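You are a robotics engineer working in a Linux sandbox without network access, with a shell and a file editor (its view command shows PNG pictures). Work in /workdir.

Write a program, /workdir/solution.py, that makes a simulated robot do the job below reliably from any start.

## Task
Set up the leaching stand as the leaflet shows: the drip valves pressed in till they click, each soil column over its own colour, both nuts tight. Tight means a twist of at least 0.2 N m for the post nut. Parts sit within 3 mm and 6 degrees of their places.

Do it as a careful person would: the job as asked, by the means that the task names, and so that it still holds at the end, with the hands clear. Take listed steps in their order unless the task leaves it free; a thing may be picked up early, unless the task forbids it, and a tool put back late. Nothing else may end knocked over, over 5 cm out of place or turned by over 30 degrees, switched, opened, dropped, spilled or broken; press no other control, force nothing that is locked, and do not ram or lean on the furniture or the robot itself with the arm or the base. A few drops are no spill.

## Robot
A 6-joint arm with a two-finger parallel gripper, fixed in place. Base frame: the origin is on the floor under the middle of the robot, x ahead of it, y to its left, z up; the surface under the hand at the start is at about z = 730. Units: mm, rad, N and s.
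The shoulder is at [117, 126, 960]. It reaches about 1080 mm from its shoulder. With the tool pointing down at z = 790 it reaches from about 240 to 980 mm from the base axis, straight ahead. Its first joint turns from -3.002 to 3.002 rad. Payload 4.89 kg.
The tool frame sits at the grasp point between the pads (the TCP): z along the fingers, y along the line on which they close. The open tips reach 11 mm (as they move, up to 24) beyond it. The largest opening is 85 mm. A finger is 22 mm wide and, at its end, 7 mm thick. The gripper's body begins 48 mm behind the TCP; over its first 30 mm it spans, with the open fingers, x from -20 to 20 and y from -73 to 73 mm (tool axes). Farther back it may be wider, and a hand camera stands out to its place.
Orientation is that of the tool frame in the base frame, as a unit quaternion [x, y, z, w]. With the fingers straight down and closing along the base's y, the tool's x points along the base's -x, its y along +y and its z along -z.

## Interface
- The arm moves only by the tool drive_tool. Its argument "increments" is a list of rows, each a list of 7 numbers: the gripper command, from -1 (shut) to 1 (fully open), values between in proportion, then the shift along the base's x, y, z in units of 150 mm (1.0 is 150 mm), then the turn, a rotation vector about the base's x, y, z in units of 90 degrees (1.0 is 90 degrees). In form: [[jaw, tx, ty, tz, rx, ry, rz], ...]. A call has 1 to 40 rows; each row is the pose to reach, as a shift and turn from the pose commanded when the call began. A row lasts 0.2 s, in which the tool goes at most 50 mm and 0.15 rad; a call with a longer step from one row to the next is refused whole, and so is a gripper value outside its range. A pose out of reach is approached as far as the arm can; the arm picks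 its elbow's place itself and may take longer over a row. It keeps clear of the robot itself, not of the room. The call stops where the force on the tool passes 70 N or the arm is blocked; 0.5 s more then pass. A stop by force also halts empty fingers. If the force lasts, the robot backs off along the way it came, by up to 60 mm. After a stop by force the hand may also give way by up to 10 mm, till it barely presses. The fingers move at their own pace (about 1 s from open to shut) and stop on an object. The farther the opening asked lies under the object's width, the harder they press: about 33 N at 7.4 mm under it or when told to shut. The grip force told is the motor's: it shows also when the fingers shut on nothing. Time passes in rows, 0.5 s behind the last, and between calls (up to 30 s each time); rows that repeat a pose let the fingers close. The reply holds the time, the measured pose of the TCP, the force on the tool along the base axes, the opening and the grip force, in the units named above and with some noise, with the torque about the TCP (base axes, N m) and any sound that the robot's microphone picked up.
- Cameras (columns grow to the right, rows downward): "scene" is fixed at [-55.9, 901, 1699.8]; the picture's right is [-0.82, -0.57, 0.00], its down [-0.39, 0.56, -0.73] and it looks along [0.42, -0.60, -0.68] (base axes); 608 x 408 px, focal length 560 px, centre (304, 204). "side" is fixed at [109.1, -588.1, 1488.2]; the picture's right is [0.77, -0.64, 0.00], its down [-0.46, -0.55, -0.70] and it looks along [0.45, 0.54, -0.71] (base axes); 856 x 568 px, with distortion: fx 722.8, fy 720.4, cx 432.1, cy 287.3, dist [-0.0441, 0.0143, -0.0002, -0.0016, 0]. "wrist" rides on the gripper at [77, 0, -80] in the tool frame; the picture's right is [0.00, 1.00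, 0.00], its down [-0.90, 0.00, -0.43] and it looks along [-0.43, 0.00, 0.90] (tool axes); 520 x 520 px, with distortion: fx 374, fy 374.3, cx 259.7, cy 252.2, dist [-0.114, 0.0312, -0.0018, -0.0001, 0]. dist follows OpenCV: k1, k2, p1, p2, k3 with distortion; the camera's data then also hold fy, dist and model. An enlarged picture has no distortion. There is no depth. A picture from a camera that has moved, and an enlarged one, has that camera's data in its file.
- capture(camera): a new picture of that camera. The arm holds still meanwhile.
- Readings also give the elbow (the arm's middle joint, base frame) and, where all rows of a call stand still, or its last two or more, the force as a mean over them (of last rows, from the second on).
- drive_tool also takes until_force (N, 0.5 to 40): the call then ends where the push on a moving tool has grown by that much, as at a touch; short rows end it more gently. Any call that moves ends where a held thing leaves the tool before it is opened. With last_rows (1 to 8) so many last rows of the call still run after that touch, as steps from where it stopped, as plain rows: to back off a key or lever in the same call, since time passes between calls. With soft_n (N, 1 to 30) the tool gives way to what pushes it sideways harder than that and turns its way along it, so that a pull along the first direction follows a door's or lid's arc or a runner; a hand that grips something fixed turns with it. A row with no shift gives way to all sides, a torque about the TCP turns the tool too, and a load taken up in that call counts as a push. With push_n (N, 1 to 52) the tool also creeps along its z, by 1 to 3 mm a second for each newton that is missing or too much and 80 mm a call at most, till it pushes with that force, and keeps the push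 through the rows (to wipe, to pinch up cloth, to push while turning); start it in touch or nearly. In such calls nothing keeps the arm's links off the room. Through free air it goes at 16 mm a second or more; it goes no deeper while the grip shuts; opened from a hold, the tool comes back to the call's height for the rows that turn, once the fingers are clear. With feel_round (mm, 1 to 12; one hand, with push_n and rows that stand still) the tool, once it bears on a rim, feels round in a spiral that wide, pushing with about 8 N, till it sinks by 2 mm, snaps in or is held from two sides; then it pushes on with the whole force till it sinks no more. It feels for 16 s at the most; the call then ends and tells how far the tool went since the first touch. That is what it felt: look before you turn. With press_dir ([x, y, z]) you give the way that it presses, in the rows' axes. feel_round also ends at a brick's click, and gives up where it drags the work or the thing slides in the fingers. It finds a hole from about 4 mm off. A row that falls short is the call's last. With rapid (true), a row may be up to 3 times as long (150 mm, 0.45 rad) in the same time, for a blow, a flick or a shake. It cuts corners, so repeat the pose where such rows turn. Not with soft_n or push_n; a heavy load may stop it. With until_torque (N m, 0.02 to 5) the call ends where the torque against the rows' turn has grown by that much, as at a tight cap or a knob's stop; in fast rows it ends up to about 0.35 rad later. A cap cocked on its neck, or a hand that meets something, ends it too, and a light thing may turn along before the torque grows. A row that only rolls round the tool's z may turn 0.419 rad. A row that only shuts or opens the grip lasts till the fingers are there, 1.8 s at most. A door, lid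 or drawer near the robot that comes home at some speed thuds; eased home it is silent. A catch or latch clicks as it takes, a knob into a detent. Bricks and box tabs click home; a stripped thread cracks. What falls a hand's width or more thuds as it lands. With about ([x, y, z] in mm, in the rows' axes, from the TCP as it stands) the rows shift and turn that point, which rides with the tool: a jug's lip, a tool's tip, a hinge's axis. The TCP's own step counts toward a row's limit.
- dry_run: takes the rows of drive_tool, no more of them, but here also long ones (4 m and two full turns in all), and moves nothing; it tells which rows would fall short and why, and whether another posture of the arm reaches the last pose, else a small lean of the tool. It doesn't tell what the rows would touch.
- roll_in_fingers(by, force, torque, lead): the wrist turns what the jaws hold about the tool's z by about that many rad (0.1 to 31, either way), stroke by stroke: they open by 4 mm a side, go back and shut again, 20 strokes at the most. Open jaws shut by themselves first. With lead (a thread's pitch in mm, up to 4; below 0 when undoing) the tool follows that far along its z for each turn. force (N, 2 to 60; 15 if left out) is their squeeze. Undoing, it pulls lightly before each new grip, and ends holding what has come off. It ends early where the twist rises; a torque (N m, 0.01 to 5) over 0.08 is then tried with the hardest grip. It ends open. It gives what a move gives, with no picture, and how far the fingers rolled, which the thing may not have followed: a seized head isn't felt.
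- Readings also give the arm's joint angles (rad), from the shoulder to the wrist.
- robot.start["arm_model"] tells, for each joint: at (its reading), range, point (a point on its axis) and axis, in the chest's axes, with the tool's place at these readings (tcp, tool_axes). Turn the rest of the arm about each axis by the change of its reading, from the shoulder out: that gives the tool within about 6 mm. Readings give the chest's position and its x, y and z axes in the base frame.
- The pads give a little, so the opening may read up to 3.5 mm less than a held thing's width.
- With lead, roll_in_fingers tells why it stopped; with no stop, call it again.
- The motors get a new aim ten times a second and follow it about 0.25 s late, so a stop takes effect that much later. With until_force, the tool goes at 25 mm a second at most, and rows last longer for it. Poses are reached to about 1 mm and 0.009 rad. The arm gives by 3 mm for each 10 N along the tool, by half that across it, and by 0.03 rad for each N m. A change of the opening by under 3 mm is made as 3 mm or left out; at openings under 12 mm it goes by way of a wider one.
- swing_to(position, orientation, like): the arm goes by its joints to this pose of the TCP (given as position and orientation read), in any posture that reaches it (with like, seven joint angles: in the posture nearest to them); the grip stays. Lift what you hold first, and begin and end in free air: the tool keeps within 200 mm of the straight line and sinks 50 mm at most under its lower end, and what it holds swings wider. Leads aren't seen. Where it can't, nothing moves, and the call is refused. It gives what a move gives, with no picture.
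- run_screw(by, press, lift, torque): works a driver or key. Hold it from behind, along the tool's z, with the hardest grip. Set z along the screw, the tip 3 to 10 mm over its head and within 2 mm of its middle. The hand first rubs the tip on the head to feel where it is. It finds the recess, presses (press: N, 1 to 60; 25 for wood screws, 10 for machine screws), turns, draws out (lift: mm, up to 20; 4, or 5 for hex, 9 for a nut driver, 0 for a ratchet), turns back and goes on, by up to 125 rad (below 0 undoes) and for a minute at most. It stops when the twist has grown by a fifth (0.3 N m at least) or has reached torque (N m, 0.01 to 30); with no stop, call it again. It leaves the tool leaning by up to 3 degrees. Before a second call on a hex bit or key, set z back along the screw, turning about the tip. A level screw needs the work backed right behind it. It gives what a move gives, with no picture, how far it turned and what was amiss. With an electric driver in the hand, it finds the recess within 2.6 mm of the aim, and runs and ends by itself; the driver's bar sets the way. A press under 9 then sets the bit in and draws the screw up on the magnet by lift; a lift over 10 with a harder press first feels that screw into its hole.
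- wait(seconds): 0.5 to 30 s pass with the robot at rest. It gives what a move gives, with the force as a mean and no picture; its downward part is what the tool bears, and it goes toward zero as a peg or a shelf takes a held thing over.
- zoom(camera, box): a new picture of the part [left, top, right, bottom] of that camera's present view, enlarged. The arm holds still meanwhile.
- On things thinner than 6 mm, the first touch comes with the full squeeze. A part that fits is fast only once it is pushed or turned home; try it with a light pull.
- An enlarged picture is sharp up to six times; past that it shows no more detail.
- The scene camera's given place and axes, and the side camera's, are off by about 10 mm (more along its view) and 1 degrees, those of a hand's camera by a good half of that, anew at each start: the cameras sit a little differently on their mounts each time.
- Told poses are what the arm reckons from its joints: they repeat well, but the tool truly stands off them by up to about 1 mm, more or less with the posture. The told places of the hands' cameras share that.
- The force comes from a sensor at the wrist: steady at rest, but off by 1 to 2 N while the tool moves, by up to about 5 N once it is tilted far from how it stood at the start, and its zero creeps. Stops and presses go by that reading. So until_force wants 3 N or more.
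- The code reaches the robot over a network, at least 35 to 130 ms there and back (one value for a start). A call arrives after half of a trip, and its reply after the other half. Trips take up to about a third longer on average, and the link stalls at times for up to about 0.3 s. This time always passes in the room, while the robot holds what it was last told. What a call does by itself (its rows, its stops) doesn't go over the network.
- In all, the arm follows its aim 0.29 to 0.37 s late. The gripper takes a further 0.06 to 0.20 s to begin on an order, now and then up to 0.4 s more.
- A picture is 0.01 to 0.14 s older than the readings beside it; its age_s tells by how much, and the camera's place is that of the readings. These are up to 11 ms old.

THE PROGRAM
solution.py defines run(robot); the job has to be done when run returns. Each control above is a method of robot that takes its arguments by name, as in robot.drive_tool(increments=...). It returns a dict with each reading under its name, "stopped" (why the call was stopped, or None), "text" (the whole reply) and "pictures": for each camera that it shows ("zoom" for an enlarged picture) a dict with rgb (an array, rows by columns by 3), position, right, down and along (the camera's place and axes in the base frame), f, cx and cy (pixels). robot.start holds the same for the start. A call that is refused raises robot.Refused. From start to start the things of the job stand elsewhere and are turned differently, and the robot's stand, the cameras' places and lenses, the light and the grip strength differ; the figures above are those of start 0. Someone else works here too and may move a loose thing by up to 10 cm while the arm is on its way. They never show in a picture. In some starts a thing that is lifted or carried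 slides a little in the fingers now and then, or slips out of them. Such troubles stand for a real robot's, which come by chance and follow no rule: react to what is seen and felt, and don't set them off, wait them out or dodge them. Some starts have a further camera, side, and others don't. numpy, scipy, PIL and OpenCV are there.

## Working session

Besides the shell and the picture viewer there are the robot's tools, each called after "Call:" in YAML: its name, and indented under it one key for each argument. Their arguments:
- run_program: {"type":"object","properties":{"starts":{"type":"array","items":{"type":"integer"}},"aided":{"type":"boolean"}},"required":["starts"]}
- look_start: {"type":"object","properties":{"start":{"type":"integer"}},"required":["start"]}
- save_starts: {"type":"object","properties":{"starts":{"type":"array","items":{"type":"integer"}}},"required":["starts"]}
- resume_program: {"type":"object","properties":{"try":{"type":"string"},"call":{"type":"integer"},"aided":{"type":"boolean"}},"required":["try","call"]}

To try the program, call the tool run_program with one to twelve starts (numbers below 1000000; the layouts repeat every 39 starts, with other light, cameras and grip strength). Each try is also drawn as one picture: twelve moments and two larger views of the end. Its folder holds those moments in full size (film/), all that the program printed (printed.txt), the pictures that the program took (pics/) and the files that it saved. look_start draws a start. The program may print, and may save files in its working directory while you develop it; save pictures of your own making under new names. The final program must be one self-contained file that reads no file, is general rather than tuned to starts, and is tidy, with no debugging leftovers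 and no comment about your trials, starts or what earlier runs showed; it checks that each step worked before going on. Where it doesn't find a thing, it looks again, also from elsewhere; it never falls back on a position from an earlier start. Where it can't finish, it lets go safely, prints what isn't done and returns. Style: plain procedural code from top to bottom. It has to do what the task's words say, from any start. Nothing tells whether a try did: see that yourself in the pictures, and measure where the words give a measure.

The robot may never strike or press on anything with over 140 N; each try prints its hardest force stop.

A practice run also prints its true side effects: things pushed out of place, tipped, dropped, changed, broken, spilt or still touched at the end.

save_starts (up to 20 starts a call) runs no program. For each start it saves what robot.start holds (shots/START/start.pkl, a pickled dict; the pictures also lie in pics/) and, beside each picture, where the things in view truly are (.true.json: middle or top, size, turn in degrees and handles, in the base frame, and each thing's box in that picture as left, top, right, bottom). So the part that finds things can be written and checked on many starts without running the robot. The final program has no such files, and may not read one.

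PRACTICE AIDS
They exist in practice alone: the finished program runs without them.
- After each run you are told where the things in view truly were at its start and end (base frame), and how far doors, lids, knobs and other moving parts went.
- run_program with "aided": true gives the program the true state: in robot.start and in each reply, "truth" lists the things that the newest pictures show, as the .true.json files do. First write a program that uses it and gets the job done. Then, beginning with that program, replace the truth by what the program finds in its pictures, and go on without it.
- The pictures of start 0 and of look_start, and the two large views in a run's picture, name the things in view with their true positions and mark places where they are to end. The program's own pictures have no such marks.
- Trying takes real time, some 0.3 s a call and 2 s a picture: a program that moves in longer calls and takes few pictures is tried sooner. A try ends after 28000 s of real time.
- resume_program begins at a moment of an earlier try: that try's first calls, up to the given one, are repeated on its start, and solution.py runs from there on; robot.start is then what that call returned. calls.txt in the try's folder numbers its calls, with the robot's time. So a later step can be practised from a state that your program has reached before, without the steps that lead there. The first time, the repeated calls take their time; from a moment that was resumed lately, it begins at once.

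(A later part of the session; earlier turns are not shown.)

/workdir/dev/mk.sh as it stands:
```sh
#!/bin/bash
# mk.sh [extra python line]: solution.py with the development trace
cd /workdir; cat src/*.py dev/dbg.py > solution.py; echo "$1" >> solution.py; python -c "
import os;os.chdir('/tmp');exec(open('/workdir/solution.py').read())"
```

```bash
cd /workdir && cat src/e_reach.py src/f_plan.py
```

```text
# ---------------------------------------------------------------- the arm, the hand and the room that they need

ARM_BASE = np.array([60.0, 0.0, 960.0])
UPPER_ARM, FOREARM, WRIST_ASIDE, WRIST_LINK, WRIST_CAP, HAND_LENGTH = 425.0, 392.0, 134.0, 100.0, 35.0, 242.0
JOINT_RANGES = np.array([(-2.0, 2.0), (-1.2, 1.8), (0.3, 2.72), (-0.9, 4.55), (0.35, 2.8), (-2.97, 2.97)])
CAMERA_PLACE = np.array([77.0, 0.0, -80.0])
CAMERA_AXES = np.array([[0, 1, 0], [-0.9027, 0, -0.4303], [-0.4303, 0, 0.9027]]).T
GROUND_CORNER, GROUND_SIZE = np.array([100, -800]), np.array([1200, 1600])
MARGINS = (1, 2, 4, 8, 16, 64)
ROOMY, WIDE, ARM_WIDE = 3, 4, 5


def posture(p, R):
    """For tool poses: the joint angles, their least margin to the ends of their ranges, and points along the arm."""
    p, R = np.reshape(p, (-1, 3)), np.reshape(R, (-1, 3, 3))
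    tool_x, tool_z = R[..., 0], R[..., 2]
    wrist = p - HAND_LENGTH * tool_z - ARM_BASE
    base = np.arctan2(wrist[:, 1], wrist[:, 0]) - np.arcsin(WRIST_ASIDE / np.maximum(length(wrist[:, :2]), 135))
    ahead = np.column_stack([np.cos(base), np.sin(base), 0 * base])
    aside = np.cross(Z, ahead)
    pitch = np.arctan2(-(tool_z * ahead).sum(1), -tool_z[:, 2])
    link = np.cos(pitch)[:, None] * ahead - np.outer(np.sin(pitch), Z)
    knuckle = wrist - WRIST_LINK * link
    out, up = (knuckle * ahead).sum(1), knuckle[:, 2]
    bend = np.arccos(((out ** 2 + up ** 2 - UPPER_ARM ** 2 - FOREARM ** 2) / (2 * UPPER_ARM * FOREARM)).clip(-1, 1))
    lift = np.arctan2(out, up) - np.arctan2(FOREARM * np.sin(bend), UPPER_ARM + FOREARM * np.cos(bend))
    swing = np.arccos((tool_z * aside).sum(1).clip(-1, 1))
    roll = np.arctan2((tool_x * np.cross(link, tool_z)).sum(1), -(tool_x * link).sum(1))
    joints = np.column_stack([base, lift, bend, lift + bend - pitch, swing, roll])
    margin = np.minimum(joints - JOINT_RANGES[:, 0], JOINT_RANGES[:, 1] - joints).min(1)
    elbow = UPPER_ARM * (np.sin(lift)[:, None] * ahead + np.outer(np.cos(lift), Z))
    chain = [elbow, knuckle - WRIST_ASIDE * aside, knuckle, wrist]
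    points = [a + share * (b - a) for a, b in zip(chain, chain[1:]) for share in (0.5, 0.75, 1.0)]
    return joints, margin, np.stack(points + [knuckle - WRIST_CAP * link], 1) + ARM_BASE


def tool_poses(joints):
    """The tool's places and axes for rows of joint angles."""
    base, lift, bend, wrist, swing, roll = joints.T[..., None]
    ahead = np.cos(base) * X + np.sin(base) * Y
    aside = np.cross(Z, ahead)
    link = np.cos(lift + bend - wrist) * ahead - np.sin(lift + bend - wrist) * Z
    tool_z = np.cos(swing) * aside + np.sin(swing) * np.cross(aside, link)
    tool_x = np.sin(roll) * np.cross(link, tool_z) - np.cos(roll) * link
    p = ARM_BASE + WRIST_ASIDE * aside + WRIST_LINK * link + HAND_LENGTH * tool_z
    for size, angle in ((UPPER_ARM, lift), (FOREARM, lift + bend)):
        p = p + size * (np.sin(angle) * ahead + np.cos(angle) * Z)
    return p, np.stack([tool_x, np.cross(tool_z, tool_x), tool_z], -1)


def tool_tilt(R):
    return np.arccos((-R[..., 2, 2]).clip(-1, 1))


def strain(p, R, headroom):
    """A cost of tool poses for leaning and for nearing the arm's limits, there and so far above."""
    margin = np.minimum(posture(p, R)[1], posture(p + headroom * Z, R)[1])
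    cost = (tool_tilt(R) / (45 * DEG)) ** 2 + np.maximum(0.25 - margin, 0) * 4
    return np.where(margin > 0.06, cost, np.inf)


def tip_reach(width):
    """How far the fingertips reach beyond the grasp point at this opening."""
    return np.sqrt(57.5 ** 2 - (width / 2 - 5.7) ** 2) - 33


def finger_boxes(width):
    """The pads, their backs, the knuckles and the links at this opening, in the tool's axes."""
    half, tip = width / 2, tip_reach(width)
    boxes = [(11, half, half + 7.5, tip - 38, tip), (8, half + 7, half + 13.5, tip - 42, tip - 6),
             (14.5, half + 2, half + 30, tip - 60, tip - 41), (19.5, 0, 55 + half / 3, -105, min(tip - 58, -44))]
    return np.reshape([(-x, x, *sorted((side * y0, side * y1)), z0, z1)
                       for x, y0, y1, z0, z1 in boxes for side in (-1, 1)], (-1, 3, 2))


@lru_cache(None)
def hand_points(opening, shut):
    """Points all over the hand and the room that its pads sweep as they shut to the given width.
    The fourth column is the first of the margins that suits a point's spacing."""
    boxes = finger_boxes(opening)
    boxes[:2, 2, 1] = tip_reach(shut)
    boxes[0, 1, 1], boxes[1, 1, 0] = -shut / 2, shut / 2
    fine = np.vstack([lattice(box, step) for box, step in zip(boxes, (5.5, 5.5, 7.5, 7.5))])
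    body = [(-32, 32, -40, 40, -105, -78), (-55, -28, -24, 24, -125, -82), (69, 97, -14, 14, -109, -79),
            (40, 70, -12, 12, -126, -98)]
    coarse = np.vstack([lattice(box, 15) for box in [*boxes[4:], *np.reshape(body, (-1, 3, 2))]]
                       + [circle(0, 0, 39 if z > -170 else 45, z, 15)[0] for z in range(-220, -100, 15)])
    return np.vstack([np.insert(fine, 3, 0, 1), np.insert(coarse, 3, ROOMY, 1)])


@lru_cache(80)
def tops_of(kind, place, axes):
    """The cells of the ground under a thing, and the height of its top over each."""
    thing = thing_at(kind, place, np.reshape(axes, (3, 3)))
    corners = to_world(thing, skin(kind))[:, :2] - GROUND_CORNER
    low, high = np.clip([corners.min(0) - 2, corners.max(0) + 3], 0, GROUND_SIZE).astype(int)
    cells = np.mgrid[low[0]:high[0], low[1]:high[1]].reshape(2, -1)
    starts = to_local(thing, np.insert(cells.T + GROUND_CORNER, 2, 0, 1))
    enter, leave = crossings(thing["shape"], starts, thing["R"][2:], 0)
    return tuple(cells), np.where(enter < leave, leave, 0).max(1)


def relief(things, floor=TABLE):
    """Maps of the height of what is highest over each mm of the table, widened by each of the margins."""
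    maps = np.full((len(MARGINS), *GROUND_SIZE), floor, np.float32)
    for thing in things:
        cells, tops = tops_of(thing["kind"], tuple(thing["p"]), tuple(thing["R"].flat))
        maps[-1][cells] = np.maximum(maps[-1][cells], tops)
    for level, more in enumerate(np.diff([0, *MARGINS])):
        form = cv2.MORPH_RECT if level == ARM_WIDE else cv2.MORPH_ELLIPSE
        maps[level] = cv2.dilate(maps[level - 1], cv2.getStructuringElement(form, (2 * more + 1, 2 * more + 1)))
    return maps


def height_over(maps, level, points):
    cells = (points[..., :2] - (GROUND_CORNER - 0.5)).astype(int).clip(0, GROUND_SIZE - 1)
    return points[..., 2] - maps[level, cells[..., 0], cells[..., 1]]


def air_under(p, R, hand, maps, level):
    """For tool poses: how far the hand could sink before it meets the map of the given margin, or the arm its map."""
    points = hand[:, :3] @ R.transpose(0, 2, 1) + p[:, None]
    gaps = height_over(maps, np.maximum(level, hand[:, 3].astype(int)), points) - hand[:, 3]
    return np.minimum(gaps.min(1), height_over(maps, ARM_WIDE, posture(p, R)[2]).min(1) - MARGINS[ARM_WIDE])


def crowding(p, R, hand, maps):
    """A cost of tool poses for coming near things, there or on the way straight down to them,
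    and for things that hide the fingertips from the camera."""
    costs, free, tips = np.full(len(p), np.inf), np.arange(len(p)), hand[hand[:, 2] > 5]
    for points, level, cost in ((tips, 0, np.inf), (hand, 0, 4), (hand, 1, 2), (hand, 2, 0.6), (hand, 3, 0)):
        free = free[air_under(p[free], R[free], points, maps, level) > 1.0]
        costs[free] = cost
    sight = np.linspace(20 * Z, CAMERA_PLACE, 10)[3:-1] @ R.transpose(0, 2, 1) + p[:, None]
    return costs + 0.8 * (height_over(maps, ROOMY, sight).min(1) < 0)


# ---------------------------------------------------------------- plans for grasping, releasing and pushing

# For round parts: the radius and the span along the axis of what the pads take, and how far down the pads may reach.
GRIPS = {"vial": (15, 2, 55, (17, 23, 29, 35, 41)), "valve": (10, 16, 32, (8, 10.5, 13, 16.5, 20, 24)),
         "nut": (13.4, 5, 15, (-3, 0, 3, 6.5, 8)), "column": (12, 8, 83, (20, 35, 48, 54, 60, 66)),
         "cup": (18, 10, 40, (5, 11, 17, 23))}
# The leaflet's steps in their order, each with its places along the stand.
STEPS = {"vial": STATIONS, "valve bar": (0.0,), "valve": STATIONS, "guide bar": (0.0,), "nut": POSTS,
         "column": STATIONS, "cup": STATIONS}
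# The height of each part's origin on the stand, and the heights over that at which it enters and at which it is let go.
SEATS = {"vial": (9, 13, 0), "valve bar": (VALVE_SHOULDER, 83, 0), "valve": (68, 16, 10),
         "guide bar": (GUIDE_SHOULDER, 20, 0), "nut": (145, 10, 5.5), "column": (102, 43, 0), "cup": (175, 10, 0)}
STEEPEST = 64 * DEG


def seat_of(stand, kind, x, raised=0.0):
    return dict(thing_at(kind, to_world(stand, (x, 0, SEATS[kind][0] + raised)), stand["R"]), station=x, cost=0.0)


def grip_width(kind):
    return 2 * GRIPS[kind][0] if kind in GRIPS else np.ptp(SHAPES[kind]["boxes"][0, 1])


def turns_of(thing):
    """The axes in which a part looks as it does now."""
    return np.array([thing["R"] @ spin(angle * DEG * Z) for angle in range(0, 360, 10 if is_round(thing) else 180)])


def bar_holds(kind):
    width = grip_width(kind)
    return [((x, 0, tip_reach(width) + low), DOWN, width, abs(x) / 20 + max(low, 0) / 3)
            for x in (0, -15, 15, -30, 30, -55, 55) for low in (-2.5, 0, 2, 4)]


def flank_holds(kind):
    """Holds on the body of a round part, with the tool at each slant to its axis."""
    radius, bottom, top, lows = GRIPS[kind]
    tip = tip_reach(2 * radius)
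    pad = np.array([(x, 0, z) for x in (-11, 11) for z in (tip - 38, tip)])
    line = np.outer(np.arange(bottom + 0.25, top, 0.5), Z)
    palm = lattice([(-20, 20), (0, 0), (-60, -41)], 4)
    ways = []
    for slant, low in product(np.arange(-165, 181, 15) * DEG, lows):
        R = spin(slant * Y) @ DOWN
        corners = pad @ R.T
        forward = 1 if R[0, 2] > 0 else -1
        centred = 11 * abs(np.cos(slant)) + 13 * abs(np.sin(slant))
        for beyond in sorted({min(centred, limit) for limit in (5, radius - 5, radius - 2.8, centred)}):
            along = low - corners[:, 2].min() if abs(slant) < 110 * DEG else top + bottom - low - corners[:, 2].max()
            p = np.array([forward * (beyond - (forward * corners[:, 0]).max()), 0, along])
            touch = (line - p) @ R
            contact = 0.5 * np.sum((np.abs(touch[:, 0]) < 11) & (touch[:, 2] < tip) & (touch[:, 2] > tip - 38))
            share = contact / min(top - bottom, 26)
            if share > 0.45 and distance_to(thing_at(kind, 0 * Z), p + palm @ R.T).min() > 0:
                ways.append((p, R, 2 * radius, 3 * max(1 - share, 0) + 0.25 * max(9 - beyond, 0) + 0.002 * (top - low)))
    return ways


def end_holds(kind):
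    """Holds for a part that lies hemmed in: on both its ends, or on the stem or the head of a valve."""
    tall = height_of(kind)
    grips = [(X, tall, tall / 2, x) for x in (0, -5, 5, -8, 8) if kind in ("valve", "vial")]
    grips += [(Y, width, along, 0) for width, along in ((8, -4), (8, 3), (17, 44.5), (17, 47)) if kind == "valve"]
    return [(along * Z - R @ (x, 0, tip_reach(width) - beyond), R, width, 3 + (x / 5) ** 2 - beyond / 5)
            for axis, width, along, x in grips for R in (spin(90 * DEG * axis), spin(-90 * DEG * axis))
            for beyond in (4.5, GRIPS[kind][0] - 2.5)]


@lru_cache(None)
def holds(kind):
    """Ways to hold a part: the tool's places and axes in the part's axes, the widths, and how insecure each is."""
    ways = flank_holds(kind) + end_holds(kind) if kind in GRIPS else bar_holds(kind)
    return [np.array(column) for column in zip(*ways)]


def staleness(part, p, R):
    """A cost of tool poses for being like those in which the hand already failed at this part."""
    unlike = [length(p - place) / 15 + length((R - axes).reshape(-1, 9)) for place, axes in part.get("failed", ())]
    return sum(3 * np.maximum(1 - distance, 0) for distance in unlike)


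def grasps(part, maps):
    """Free grasps of a part, roughly from the best on: each with its cost, hold, tool pose, width and opening."""
    places, axes, widths, insecurity = holds(part["kind"])
    turns = turns_of(dict(part, R=axes_along(part["R"][:, 2])) if is_round(part) else part)
    hold, turn, play = np.reshape(np.meshgrid(range(len(places)), range(len(turns)), (18, 11, 7)), (3, -1))
    p, R = part["p"] + (turns[turn] @ places[hold, :, None])[..., 0], turns[turn] @ axes[hold]
    widths, askew = widths[hold], np.abs(R[:, 2, 1])
    prior = strain(p, R, 120) + staleness(part, p, R) + insecurity[hold] + 40 / play ** 2 + 12 * askew ** 2
    prior[(tool_tilt(R) > STEEPEST) | (askew * 2 * widths > play)] = np.inf
    order = np.argsort(prior)[:np.isfinite(prior).sum()]
    for first in range(0, len(order), 120):
        batch, found = order[first:first + 120], []
        for width, gap in set(zip(widths[batch], play[batch])):
            some = batch[(widths[batch] == width) & (play[batch] == gap)]
            costs = prior[some] + crowding(p[some], R[some], hand_points(width + gap, width), maps)
            found += [{"cost": cost, "bound": prior[batch[0]], "hold": hold[k], "p": p[k], "R": R[k], "width": width,
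                       "opening": width + gap} for k, cost in zip(some, costs) if cost < np.inf]
        yield from sorted(found, key=lambda grasp: grasp["cost"])


def best_release(place, axes, width, goals, maps):
    """The best tool pose that brings a part to one of the goals, given the hold on it.
    The camera had best look down on the part."""
    turns = np.array([turns_of(goal) for goal in goals])
    owner = np.repeat(range(len(goals)), turns.shape[1])
    p = np.array([goal["p"] for goal in goals])[owner] + np.vstack(turns @ place)
    R = np.vstack(turns @ axes)
    prior = strain(p, R, 110) + 2 * (1 - R[:, 2] @ unit(CAMERA_PLACE)) ** 2 + np.array([goal["cost"] for goal in goals])[owner]
    batch = np.flatnonzero(np.isfinite(prior) & (tool_tilt(R) < STEEPEST + 3 * DEG) & (np.abs(R[:, 2, 1]) < 0.1))
    best = {"cost": np.inf}
    for play in (14, 7) if len(batch) else ():
        costs = prior[batch] + 15 / play ** 2 + crowding(p[batch], R[batch], hand_points(width + play, width), maps)
        if costs.min() < best["cost"]:
            k = batch[costs.argmin()]
            best = {"cost": costs.min(), "p": p[k], "R": R[k], "opening": width + play, "goal": goals[owner[k]]}
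    return best


def plan_move(part, goals, maps):
    """The best grasp of a part together with its release at one of the goals, and their cost."""
    places, axes, widths, _ = holds(part["kind"])
    best, releases = {"cost": np.inf}, {}
    for grasp in grasps(part, maps) if goals else ():
        if grasp["bound"] + 0.15 > best["cost"]:
            break
        hold = grasp["hold"]
        if grasp["cost"] + 0.15 < best["cost"]:
            if hold not in releases:
                releases[hold] = best_release(places[hold], axes[hold], widths[hold], goals, maps)
            if grasp["cost"] + releases[hold]["cost"] < best["cost"]:
                best = {"cost": grasp["cost"] + releases[hold]["cost"], "grasp": grasp, "release": releases[hold]}
    return best


def open_ground(maps, places, reach):
    """For places on level ground: how far, up to the reach, nothing stands higher round them."""
    radii = np.arange(8.0, reach, 8)
    clear = [(height_over(maps, ROOMY, places[:, None] + circle(0, 0, r, MAT + 1, 12)[0]) > 0).all(1) for r in radii]
    return 8.0 * np.cumprod(clear, axis=0).sum(0)


def resting_places(kind, seats, mats, maps):
    """Poses on free patches of the mats, or of the table between them, each with the cost of going on to the seats."""
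    corners = np.vstack([to_world(mat, lattice(mat["shape"]["boxes"][0], 400)) for mat in mats])
    spots = lattice([*zip(corners.min(0)[:2] + 60, corners.max(0)[:2] - 45), (0, 0)], 15)
    floors = -height_over(maps, 0, spots[:, None] + lattice([(-40, 40), (-40, 40), (0, 0)], 8))
    spots[:, 2] = floors.max(1)
    spots = spots[(np.ptp(floors, axis=1) < 1) & (spots[:, 2] < TABLE + MAT + 1)]
    costs = (120 - open_ground(maps, spots, 120)) / 40 + np.abs(length(spots[:, :2]) - 660) / 150
    goals = []
    for _ in range(min(4, len(spots))):
        spot, cost = spots[costs.argmin()], costs.min()
        costs[length(spots - spot) < 110] += 9
        if kind in ("vial", "cup", "nut"):
            goals.append(dict(thing_at(kind, spot), cost=cost))
        for turn in np.arange(0, 360, 45) * DEG if kind in GRIPS else ():
            axis = spin(turn * Z) @ unit(spot * (1, 1, 0))
            place = spot + GRIPS[kind][0] * Z - axis * height_of(kind) / 2
            goals.append(dict(thing_at(kind, place, axes_along(axis)), cost=cost + 2))
    return [dict(goal, cost=goal["cost"] + min(plan_move(goal, seats, maps)["cost"], 20)) for goal in goals]


def plan_push(part, things):
    """A level stroke of one finger, edge first, that pushes a hemmed-in part toward open ground and off no edge."""
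    best, maps, near = {"cost": np.inf}, relief(things), neighbours(things, part, 90)
    body = to_world(part, skin(part["kind"])) - middle(part)
    start = np.r_[middle(part)[:2], lowest(part)]
    lane, finger, facing, rise = np.reshape(np.meshgrid(np.arange(-12, 12.1, 1.5), (-1, 1), (-1, 1), (3, 8)), (4, -1))
    for way in circle(0, 0, 1, 0, np.pi / 24)[0]:
        level = 2 * np.cumprod(height_over(maps, 0, start + np.outer(np.arange(2, 62, 2), way)) < 4).sum()
        far = np.clip(level - 14, 8, 24)
        gaps = [standoff(dict(part, p=part["p"] + gone * way + 4 * Z), near) for gone in np.linspace(0, far + 4, 6)]
        scrape = min(gaps[0], 0) - min(gaps[1:])
        if scrape > 0.5:
            continue
        aside = np.cross(Z, way)
        rear = np.where(np.abs(body @ aside - lane[:, None]) < 10, body @ way, 0).min(1)
        R = np.array([np.column_stack([sign * way, -sign * aside, -Z]) for sign in facing])
        prior = (60 - level) / 8 - open_ground(maps, start[None] + far * way, 48)[0] / 8 + (lane / 9) ** 2 + rise / 5
        for opening in (14, 41, 70):
            p = start + np.column_stack([rear - 15, lane + finger * (opening / 2 + 4), rise + tip_reach(opening)]) \
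                @ [way, aside, Z]
            costs, worst = prior + strain(p, R, 120) + staleness(part, p, R), np.zeros(len(p))
            for gone in np.linspace(0, far + 4, 5):
                free = np.flatnonzero(costs + worst < best["cost"])
                crowded = crowding(p[free] + gone * way, R[free], hand_points(opening, opening), maps)
                worst[free] = np.maximum(worst[free], crowded)
            k = (costs + worst).argmin()
            if costs[k] + worst[k] < best["cost"]:
                best = {"cost": costs[k] + worst[k], "p": p[k], "R": R[k], "opening": opening, "shift": far * way}
    return best
```

```bash
cd /workdir && cat src/g_move.py src/h_look.py; dev/mk.sh; free -m
```

```text
# ---------------------------------------------------------------- moving
# The rig is a dict with the robot, its last readings and all that is known of the table.

CRUISE_FLOOR = TABLE + 95


def note(rig, reply):
    rig.update(p=np.array(reply["position"], float), R=Rotation.from_quat(reply["orientation"]).as_matrix(),
               width=reply["width"], force=np.array(reply.get("mean force", reply["contact_force"]), float))
    return reply


def seated(rig):
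    return [seat_of(rig["stand"], kind, x) for kind, x in rig["filled"]]


def around(rig, but=None):
    """All things on the table, but one."""
    things = [rig["stand"], *rig["fixtures"], *seated(rig), *rig["loose"]]
    return [thing for thing in things if thing is not but and thing is not None]


def skyline(rig):
    """The maps that the hand cruises over; they allow for parts in all the seats that are being filled."""
    return relief(around(rig) + [seat_of(rig["stand"], kind, x, SEATS[kind][2]) for kind, x in rig["due"]], CRUISE_FLOOR)


def carried(rig):
    return dict(rig["held"], p=to_world(rig, rig["held"]["p"]), R=rig["R"] @ rig["held"]["R"])


def loaded_hand(rig):
    if not rig["held"]:
        return hand_points(85, 10)
    width = rig["held"]["width"]
    load = to_world(rig["held"], skin(rig["held"]["kind"]))
    return np.vstack([hand_points(width, width), np.insert(load, 3, 0, 1)])


def follow(rig, p, R, **options):
    """Drives the tool through the poses, one for each row, till a call is stopped."""
    for first in range(0, len(p), 22):
        shifts = (p[first:first + 22] - rig["p"]) / 150
        turns = spin_of(R[first:first + 22] @ rig["R"].T) / (90 * DEG)
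        rows = np.insert(np.hstack([shifts, turns]), 0, rig["opening"] / 42.5 - 1, 1)
        reply = note(rig, rig["robot"].drive_tool(increments=rows.tolist(), **options))
        if reply["stopped"] or length(rig["p"] - p[:first + 22][-1]) > 7:
            break
    return reply


def move(rig, p, R=None, step=40, rest=0, **options):
    """Drives the tool straight to a pose, so many mm a row, and rests there for so many rows."""
    turn = spin_of(R @ rig["R"].T) if R is not None else np.zeros(3)
    count = int(max(length(p - rig["p"]) / step, length(turn) / 0.12)) + 1
    shares = np.minimum(np.arange(1, count + rest + 1) / count, 1)
    return follow(rig, rig["p"] + np.outer(shares, p - rig["p"]),
                  np.array([spin(share * turn) @ rig["R"] for share in shares]), **options)


def settle(rig, p, R):
    """Brings the tool to a pose in free air as exactly as the arm can; tells whether the way was free."""
    for _ in range(4):
        if move(rig, p, R, step=5, rest=1, until_force=10)["stopped"]:
            return False
        if length((rig["p"] - p)[:2]) < 0.5 and length(spin_of(R @ rig["R"].T)) < 0.005:
            break
    return length(rig["p"] - p) < 3


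def set_grip(rig, opening):
    rig["opening"] = opening
    move(rig, rig["p"], rest=3)


def route(start, end, hand, maps):
    """The lowest way by the joints, from above one tool pose to above another, that keeps the hand over all things."""
    p, R = np.array([start[0], end[0]]), np.array([start[1], end[1]])
    for level in (WIDE, ROOMY):
        least = np.maximum(14 - air_under(p, R, hand, maps, level), 0)
        for extra in sorted(product((0, 15, 35, 60, 90, 130, 180), repeat=2), key=sum):
            joints, margin, _ = posture(p + np.outer(least + extra, Z), R)
            if margin.min() > -0.02 and air_under(*tool_poses(np.linspace(*joints, 40)), hand, maps, level).min() > 8:
                places, axes = tool_poses(np.linspace(*joints, 600))
                turned = length(spin_of(axes[1:] @ axes[:-1].transpose(0, 2, 1)))
                rows = np.r_[0, np.cumsum(np.maximum(length(np.diff(places, axis=0)) / 38, turned / 0.115))]
                picked = np.searchsorted(rows, np.linspace(0, rows[-1], int(rows[-1]) + 2))
                return places[picked], axes[picked]
    return None


def travel(rig, p, R):
    """Takes the tool up and across to a place straight above the given pose, or at it where that is high enough."""
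    hand, maps = loaded_hand(rig), skyline(rig)
    start, hub = (rig["p"], rig["R"]), (np.array([500, (rig["p"][1] + p[1]) / 2, 1080]), DOWN)
    legs = [route(start, (p, R), hand, maps)]
    if not all(legs):
        legs = [route(start, hub, hand, maps), route(hub, (p, R), hand, maps)]
    if not all(legs):
        return False
    for places, axes in legs:
        if length(places[0] - rig["p"]) > 3 and move(rig, places[0], axes[0], step=30)["stopped"]:
            return False
        if length(places[0] - rig["p"]) > 9 or follow(rig, places[1:], axes[1:])["stopped"]:
            return False
    return length(places[-1] - rig["p"]) < 9


def lower(rig, p, force):
    """Lowers the tool to a place or till it is held up, giving way sideways; tells how far short it stays."""
    unloaded = rig["force"]
    move(rig, p, step=1.5, rest=1, until_force=force)
    for _ in range(6):
        height = rig["p"][2]
        if height < p[2] + 2.5:
            break
        move(rig, rig["p"], rest=2)
        give = 0.12 * (rig["force"] - unloaded)[:2]
        move(rig, np.r_[rig["p"][:2] + give, p[2]], step=1.5, rest=1, until_force=force)
        if rig["p"][2] > height - 0.4:
            break
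    return rig["p"][2] - p[2]


# ---------------------------------------------------------------- looking

SIGHT = unit(np.array([-0.19, 0, 0.98]))
VIEW_AXES = np.array([spin(lean * DEG * way) @ spin(yaw * DEG * Z) @ DOWN for yaw in range(0, 360, 45)
                      for lean in (0, 14, 28, 42) for way in circle(0, 0, 1, 0, 1)[0][:12 if lean else 1]])


def look(rig, target, half):
    """A view, from where the hand is, of what lies within so many mm of the target."""
    lens = rig["robot"].start["pictures"]["wrist"]
    side = len(lens["rgb"])
    local = (to_local(rig, target) - CAMERA_PLACE) @ CAMERA_AXES
    scale = lens["f"] / max(local[2], 40)
    size = int(np.clip(half * scale, 45, side // 2))
    centre = np.clip(local[:2] * scale + (lens["cx"], lens["cy"]), size, side - size).astype(int)
    reply = rig["robot"].zoom(camera="wrist", box=np.r_[centre - size, centre + size].tolist())
    fingers = {"kind": "fingers", "shape": make_shape(boxes=finger_boxes(rig["width"])[:6]), "p": rig["p"], "R": rig["R"]}
    return dict(make_view(reply["pictures"]["zoom"], rig["error"]), veils=[fingers], white=rig["white"])


def go_and_look(rig, target, distance, half, slant, yaw=None, earlier=(), thing=None):
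    """A view of the target from about the given distance, slant and yaw of the hand: from another side than the
    earlier views, and from where the thing is least hidden."""
    stretch = np.repeat([1, 1.2, 1.5], len(VIEW_AXES))
    R = np.tile(VIEW_AXES, (3, 1, 1))
    sights = R @ SIGHT
    eyes = target - distance * stretch[:, None] * sights
    p = eyes - R @ CAMERA_PLACE
    costs = strain(p, R, 0) + 5 * stretch + ((np.arccos(-sights[:, 2]) / DEG - slant) / 15) ** 2
    if yaw is None:
        costs += 0.4 * length(posture(p, R)[0] - posture(rig["p"], rig["R"])[0])
    else:
        costs += 4 * length(R[..., 0] + spin(yaw * DEG * Z) @ X)
    for view in earlier:
        costs += 8 * np.maximum(1 - length(sights - unit(target - view["eye"])) / 0.85, 0)
    order = np.argsort(costs)[:min(300, np.isfinite(costs).sum())]
    order = order[air_under(p[order], R[order], loaded_hand(rig), skyline(rig), WIDE) > 8][:60]
    if thing:
        others = neighbours(around(rig), thing, 120)
        costs[order] -= [8 * len(outline(thing, eyes[k], others)[0]) / len(outline(thing, eyes[k])[0]) for k in order]
    for k in sorted(order, key=costs.item)[:4]:
        if travel(rig, p[k], R[k]):
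            move(rig, p[k], R[k], rest=1)
            break
    view = look(rig, target, half)
    view["veils"] += [carried(rig)] if rig["held"] else []
    return view


def close_views(rig, thing, half):
    views = []
    for _ in range(2):
        views.append(go_and_look(rig, middle(thing), 2 * half + 70, half, 35, earlier=views, thing=thing))
    return views


def wide_views(rig, centre, xs, ys, slant):
    """Views of a grid of places round the centre."""
    places = [(x, y, 0) for k, y in enumerate(ys) for x in xs[::-1 if k % 2 else 1]]
    return [go_and_look(rig, np.r_[centre[:2], TABLE + 20] + place, 390, 175, slant, 0) for place in places]


def find_stand(rig):
    """Searches the table, from its middle outward, for the stand."""
    views = []
    for xs, ys in (((640,), (-20, 140)), ((500, 780), (-40, 160)), ((500, 760), (-260, 380))):
        views += wide_views(rig, np.zeros(3), xs, ys, 11)
        guesses = guess_flat("stand", [explain(view, []) for view in views], TABLE, 4)
        stand = max((judge(guess, views, []) for guess in guesses), key=lambda thing: tint_shares(thing, views)[None])
        if stand["merit"] > 0.1 and tint_shares(stand, views)[None] > 0.3:
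            return stand
    raise RuntimeError("the stand wasn't found")


def measure_stand(rig):
    """Finds the stand, and by views of it from all round the error of the camera's mount and the tones of white."""
    rig["stand"], views = find_stand(rig), []
    for yaw, slant, distance in ((0, 10, 200), (-45, 25, 220), (-90, 40, 330), (-135, 10, 290),
                                 (0, 50, 380), (90, 40, 330), (135, 15, 380), (135, 10, 200)):
        views.append(go_and_look(rig, rig["stand"]["p"] + DECK * Z, distance, 170, slant, yaw))
        rig["stand"], rig["error"] = calibrate(rig["stand"], rig["error"], views)
    if rig["stand"]["support"] < 0.3:
        raise RuntimeError("the stand couldn't be measured")
    deck = to_world(rig["stand"], [(x, 28, DECK) for x in STATIONS])
    rig["white"] = np.median(np.vstack([sample(view["tones"], project(view, deck)[0]) for view in views]), axis=0)


def relocate_stand(rig):
    """Measures the stand anew, and searches for it if it has gone."""
    for lost in (False, True):
        rig["stand"] = find_stand(rig) if lost else rig["stand"]
        views = [go_and_look(rig, rig["stand"]["p"] + DECK * Z, 330, 175, slant, yaw)
                 for yaw, slant in ((90, 30), (0, 35), (0, 5), (-90, 30))]
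        stand = fit(rig["stand"], views, seated(rig), (7, 4, 2.5, 1.5, 1.2), ON_TABLE)
        if stand["support"] > 0.28:
            rig["stand"] = stand
            return


def find_fixtures(rig, views):
    fresh = [explain(view, [rig["stand"]]) for view in views]
    for kind, rest in (("leaflet", TABLE + 1), ("holder mat", TABLE), ("rail mat", TABLE)):
        former = [fixture for fixture in rig["fixtures"] if fixture["kind"] == kind]
        rig["fixtures"] = [fixture for fixture in rig["fixtures"] if fixture["kind"] != kind]
        guesses = [guess for guess in guess_flat(kind, fresh, rest, 8)
                   if all(length(guess["p"] - mat["p"]) > 200 for mat in mats_of(rig) if "mat" in kind)]
        rig["fixtures"] += accept(former + guesses, views, around(rig), {kind: 1}, 0.2) or former


def follow_mats(rig, views):
    """Keeps up with mats that have slid, and with the parts that ride on them."""
    for mat in mats_of(rig):
        slid = fit(mat, views, around(rig, mat), (14, 9, 5, 3, 1.5), ON_TABLE)
        if slid["support"] > max(0.35, support(mat, views, around(rig, mat)) + 0.12) and coverage(mat, views) > 0.3:
            for part in rig["loose"]:
                if (np.abs(to_local(mat, middle(part))) < mat["shape"]["boxes"][0, :, 1])[:2].all():
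                    part.update(p=to_world(slid, to_local(mat, part["p"])), R=slid["R"] @ mat["R"].T @ part["R"])
            mat.update(slid)


def mats_of(rig):
    return [fixture for fixture in rig["fixtures"] if "mat" in fixture["kind"]]


def missing(rig):
    counts = {kind: count - sum(thing["kind"] == kind for thing in around(rig)) for kind, count in KIT.items()}
    return {kind: count for kind, count in counts.items() if count > 0}


def forget(rig, part):
    rig["loose"] = [other for other in rig["loose"] if other is not part]


def confirm(rig, part, views):
    """Fits a loose part anew, either way up, and gives it; where the views don't bear it out, it is forgotten."""
    forget(rig, part)
    guesses = [part, turned_over(part)] if is_round(part) else [part]
    best = max((judge(guess, views, around(rig)) for guess in guesses), key=lambda thing: thing["merit"])
    if best["merit"] < 0.24:
        return None
    rig["loose"].append(best)
    return best


def take_stock(rig, views, least):
    """Checks the loose parts that the views show well, and searches the views for those that are missing."""
    follow_mats(rig, views)
    for part in list(rig["loose"]):
        if is_round(part) and len(showing(views, part, 50)) > 1:
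            confirm(rig, part, views)
    rig["loose"] += find_parts(views, around(rig), missing(rig), least)


def survey(rig):
    """Looks over the whole table: first from above, on later calls from other places and farther afield."""
    xs, ys, slant = (((-160, -40, 80, 200), range(435, -436, -145), 11),
                     ((-230, -90, 50, 190, 300), range(-560, 561, 160), 25))[rig["surveys"] % 2]
    rig["surveys"] += 1
    views = wide_views(rig, rig["stand"]["p"], xs, ys, slant)
    find_fixtures(rig, views)
    take_stock(rig, views, 0.2)


def search_near(rig, place):
    take_stock(rig, wide_views(rig, place, (-65, 65), (-70, 70), 11), 0.3)


def look_at_seat(rig, kind, x):
    """The part of the kind that is in or near a seat, as it sits; None if there is none."""
    seat = seat_of(rig["stand"], kind, x)
    views = close_views(rig, seat, 90 if is_round(seat) else 160)
    guesses = [seat, seat_of(rig["stand"], kind, x, 7), turned_over(seat)][:3 if kind in ("vial", "nut") else 2]
    play = (3, 3, 5, 0.1, 0.1, 0.01) if is_round(seat) else (3, 3, 5, 0.002, 0.02, 0.02)
    fits = [fit(guess, views, around(rig), (5, 2.5, 1.5), play, seat["R"]) for guess in guesses]
    part = max(fits, key=lambda part: part["support"] + 0.04 * (part is fits[0]))
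    return part if part["support"] > 0.28 else None


               total        used        free      shared  buff/cache   available
Mem:            3984         387        3076          13         760        3597
Swap:              0           0           0
```

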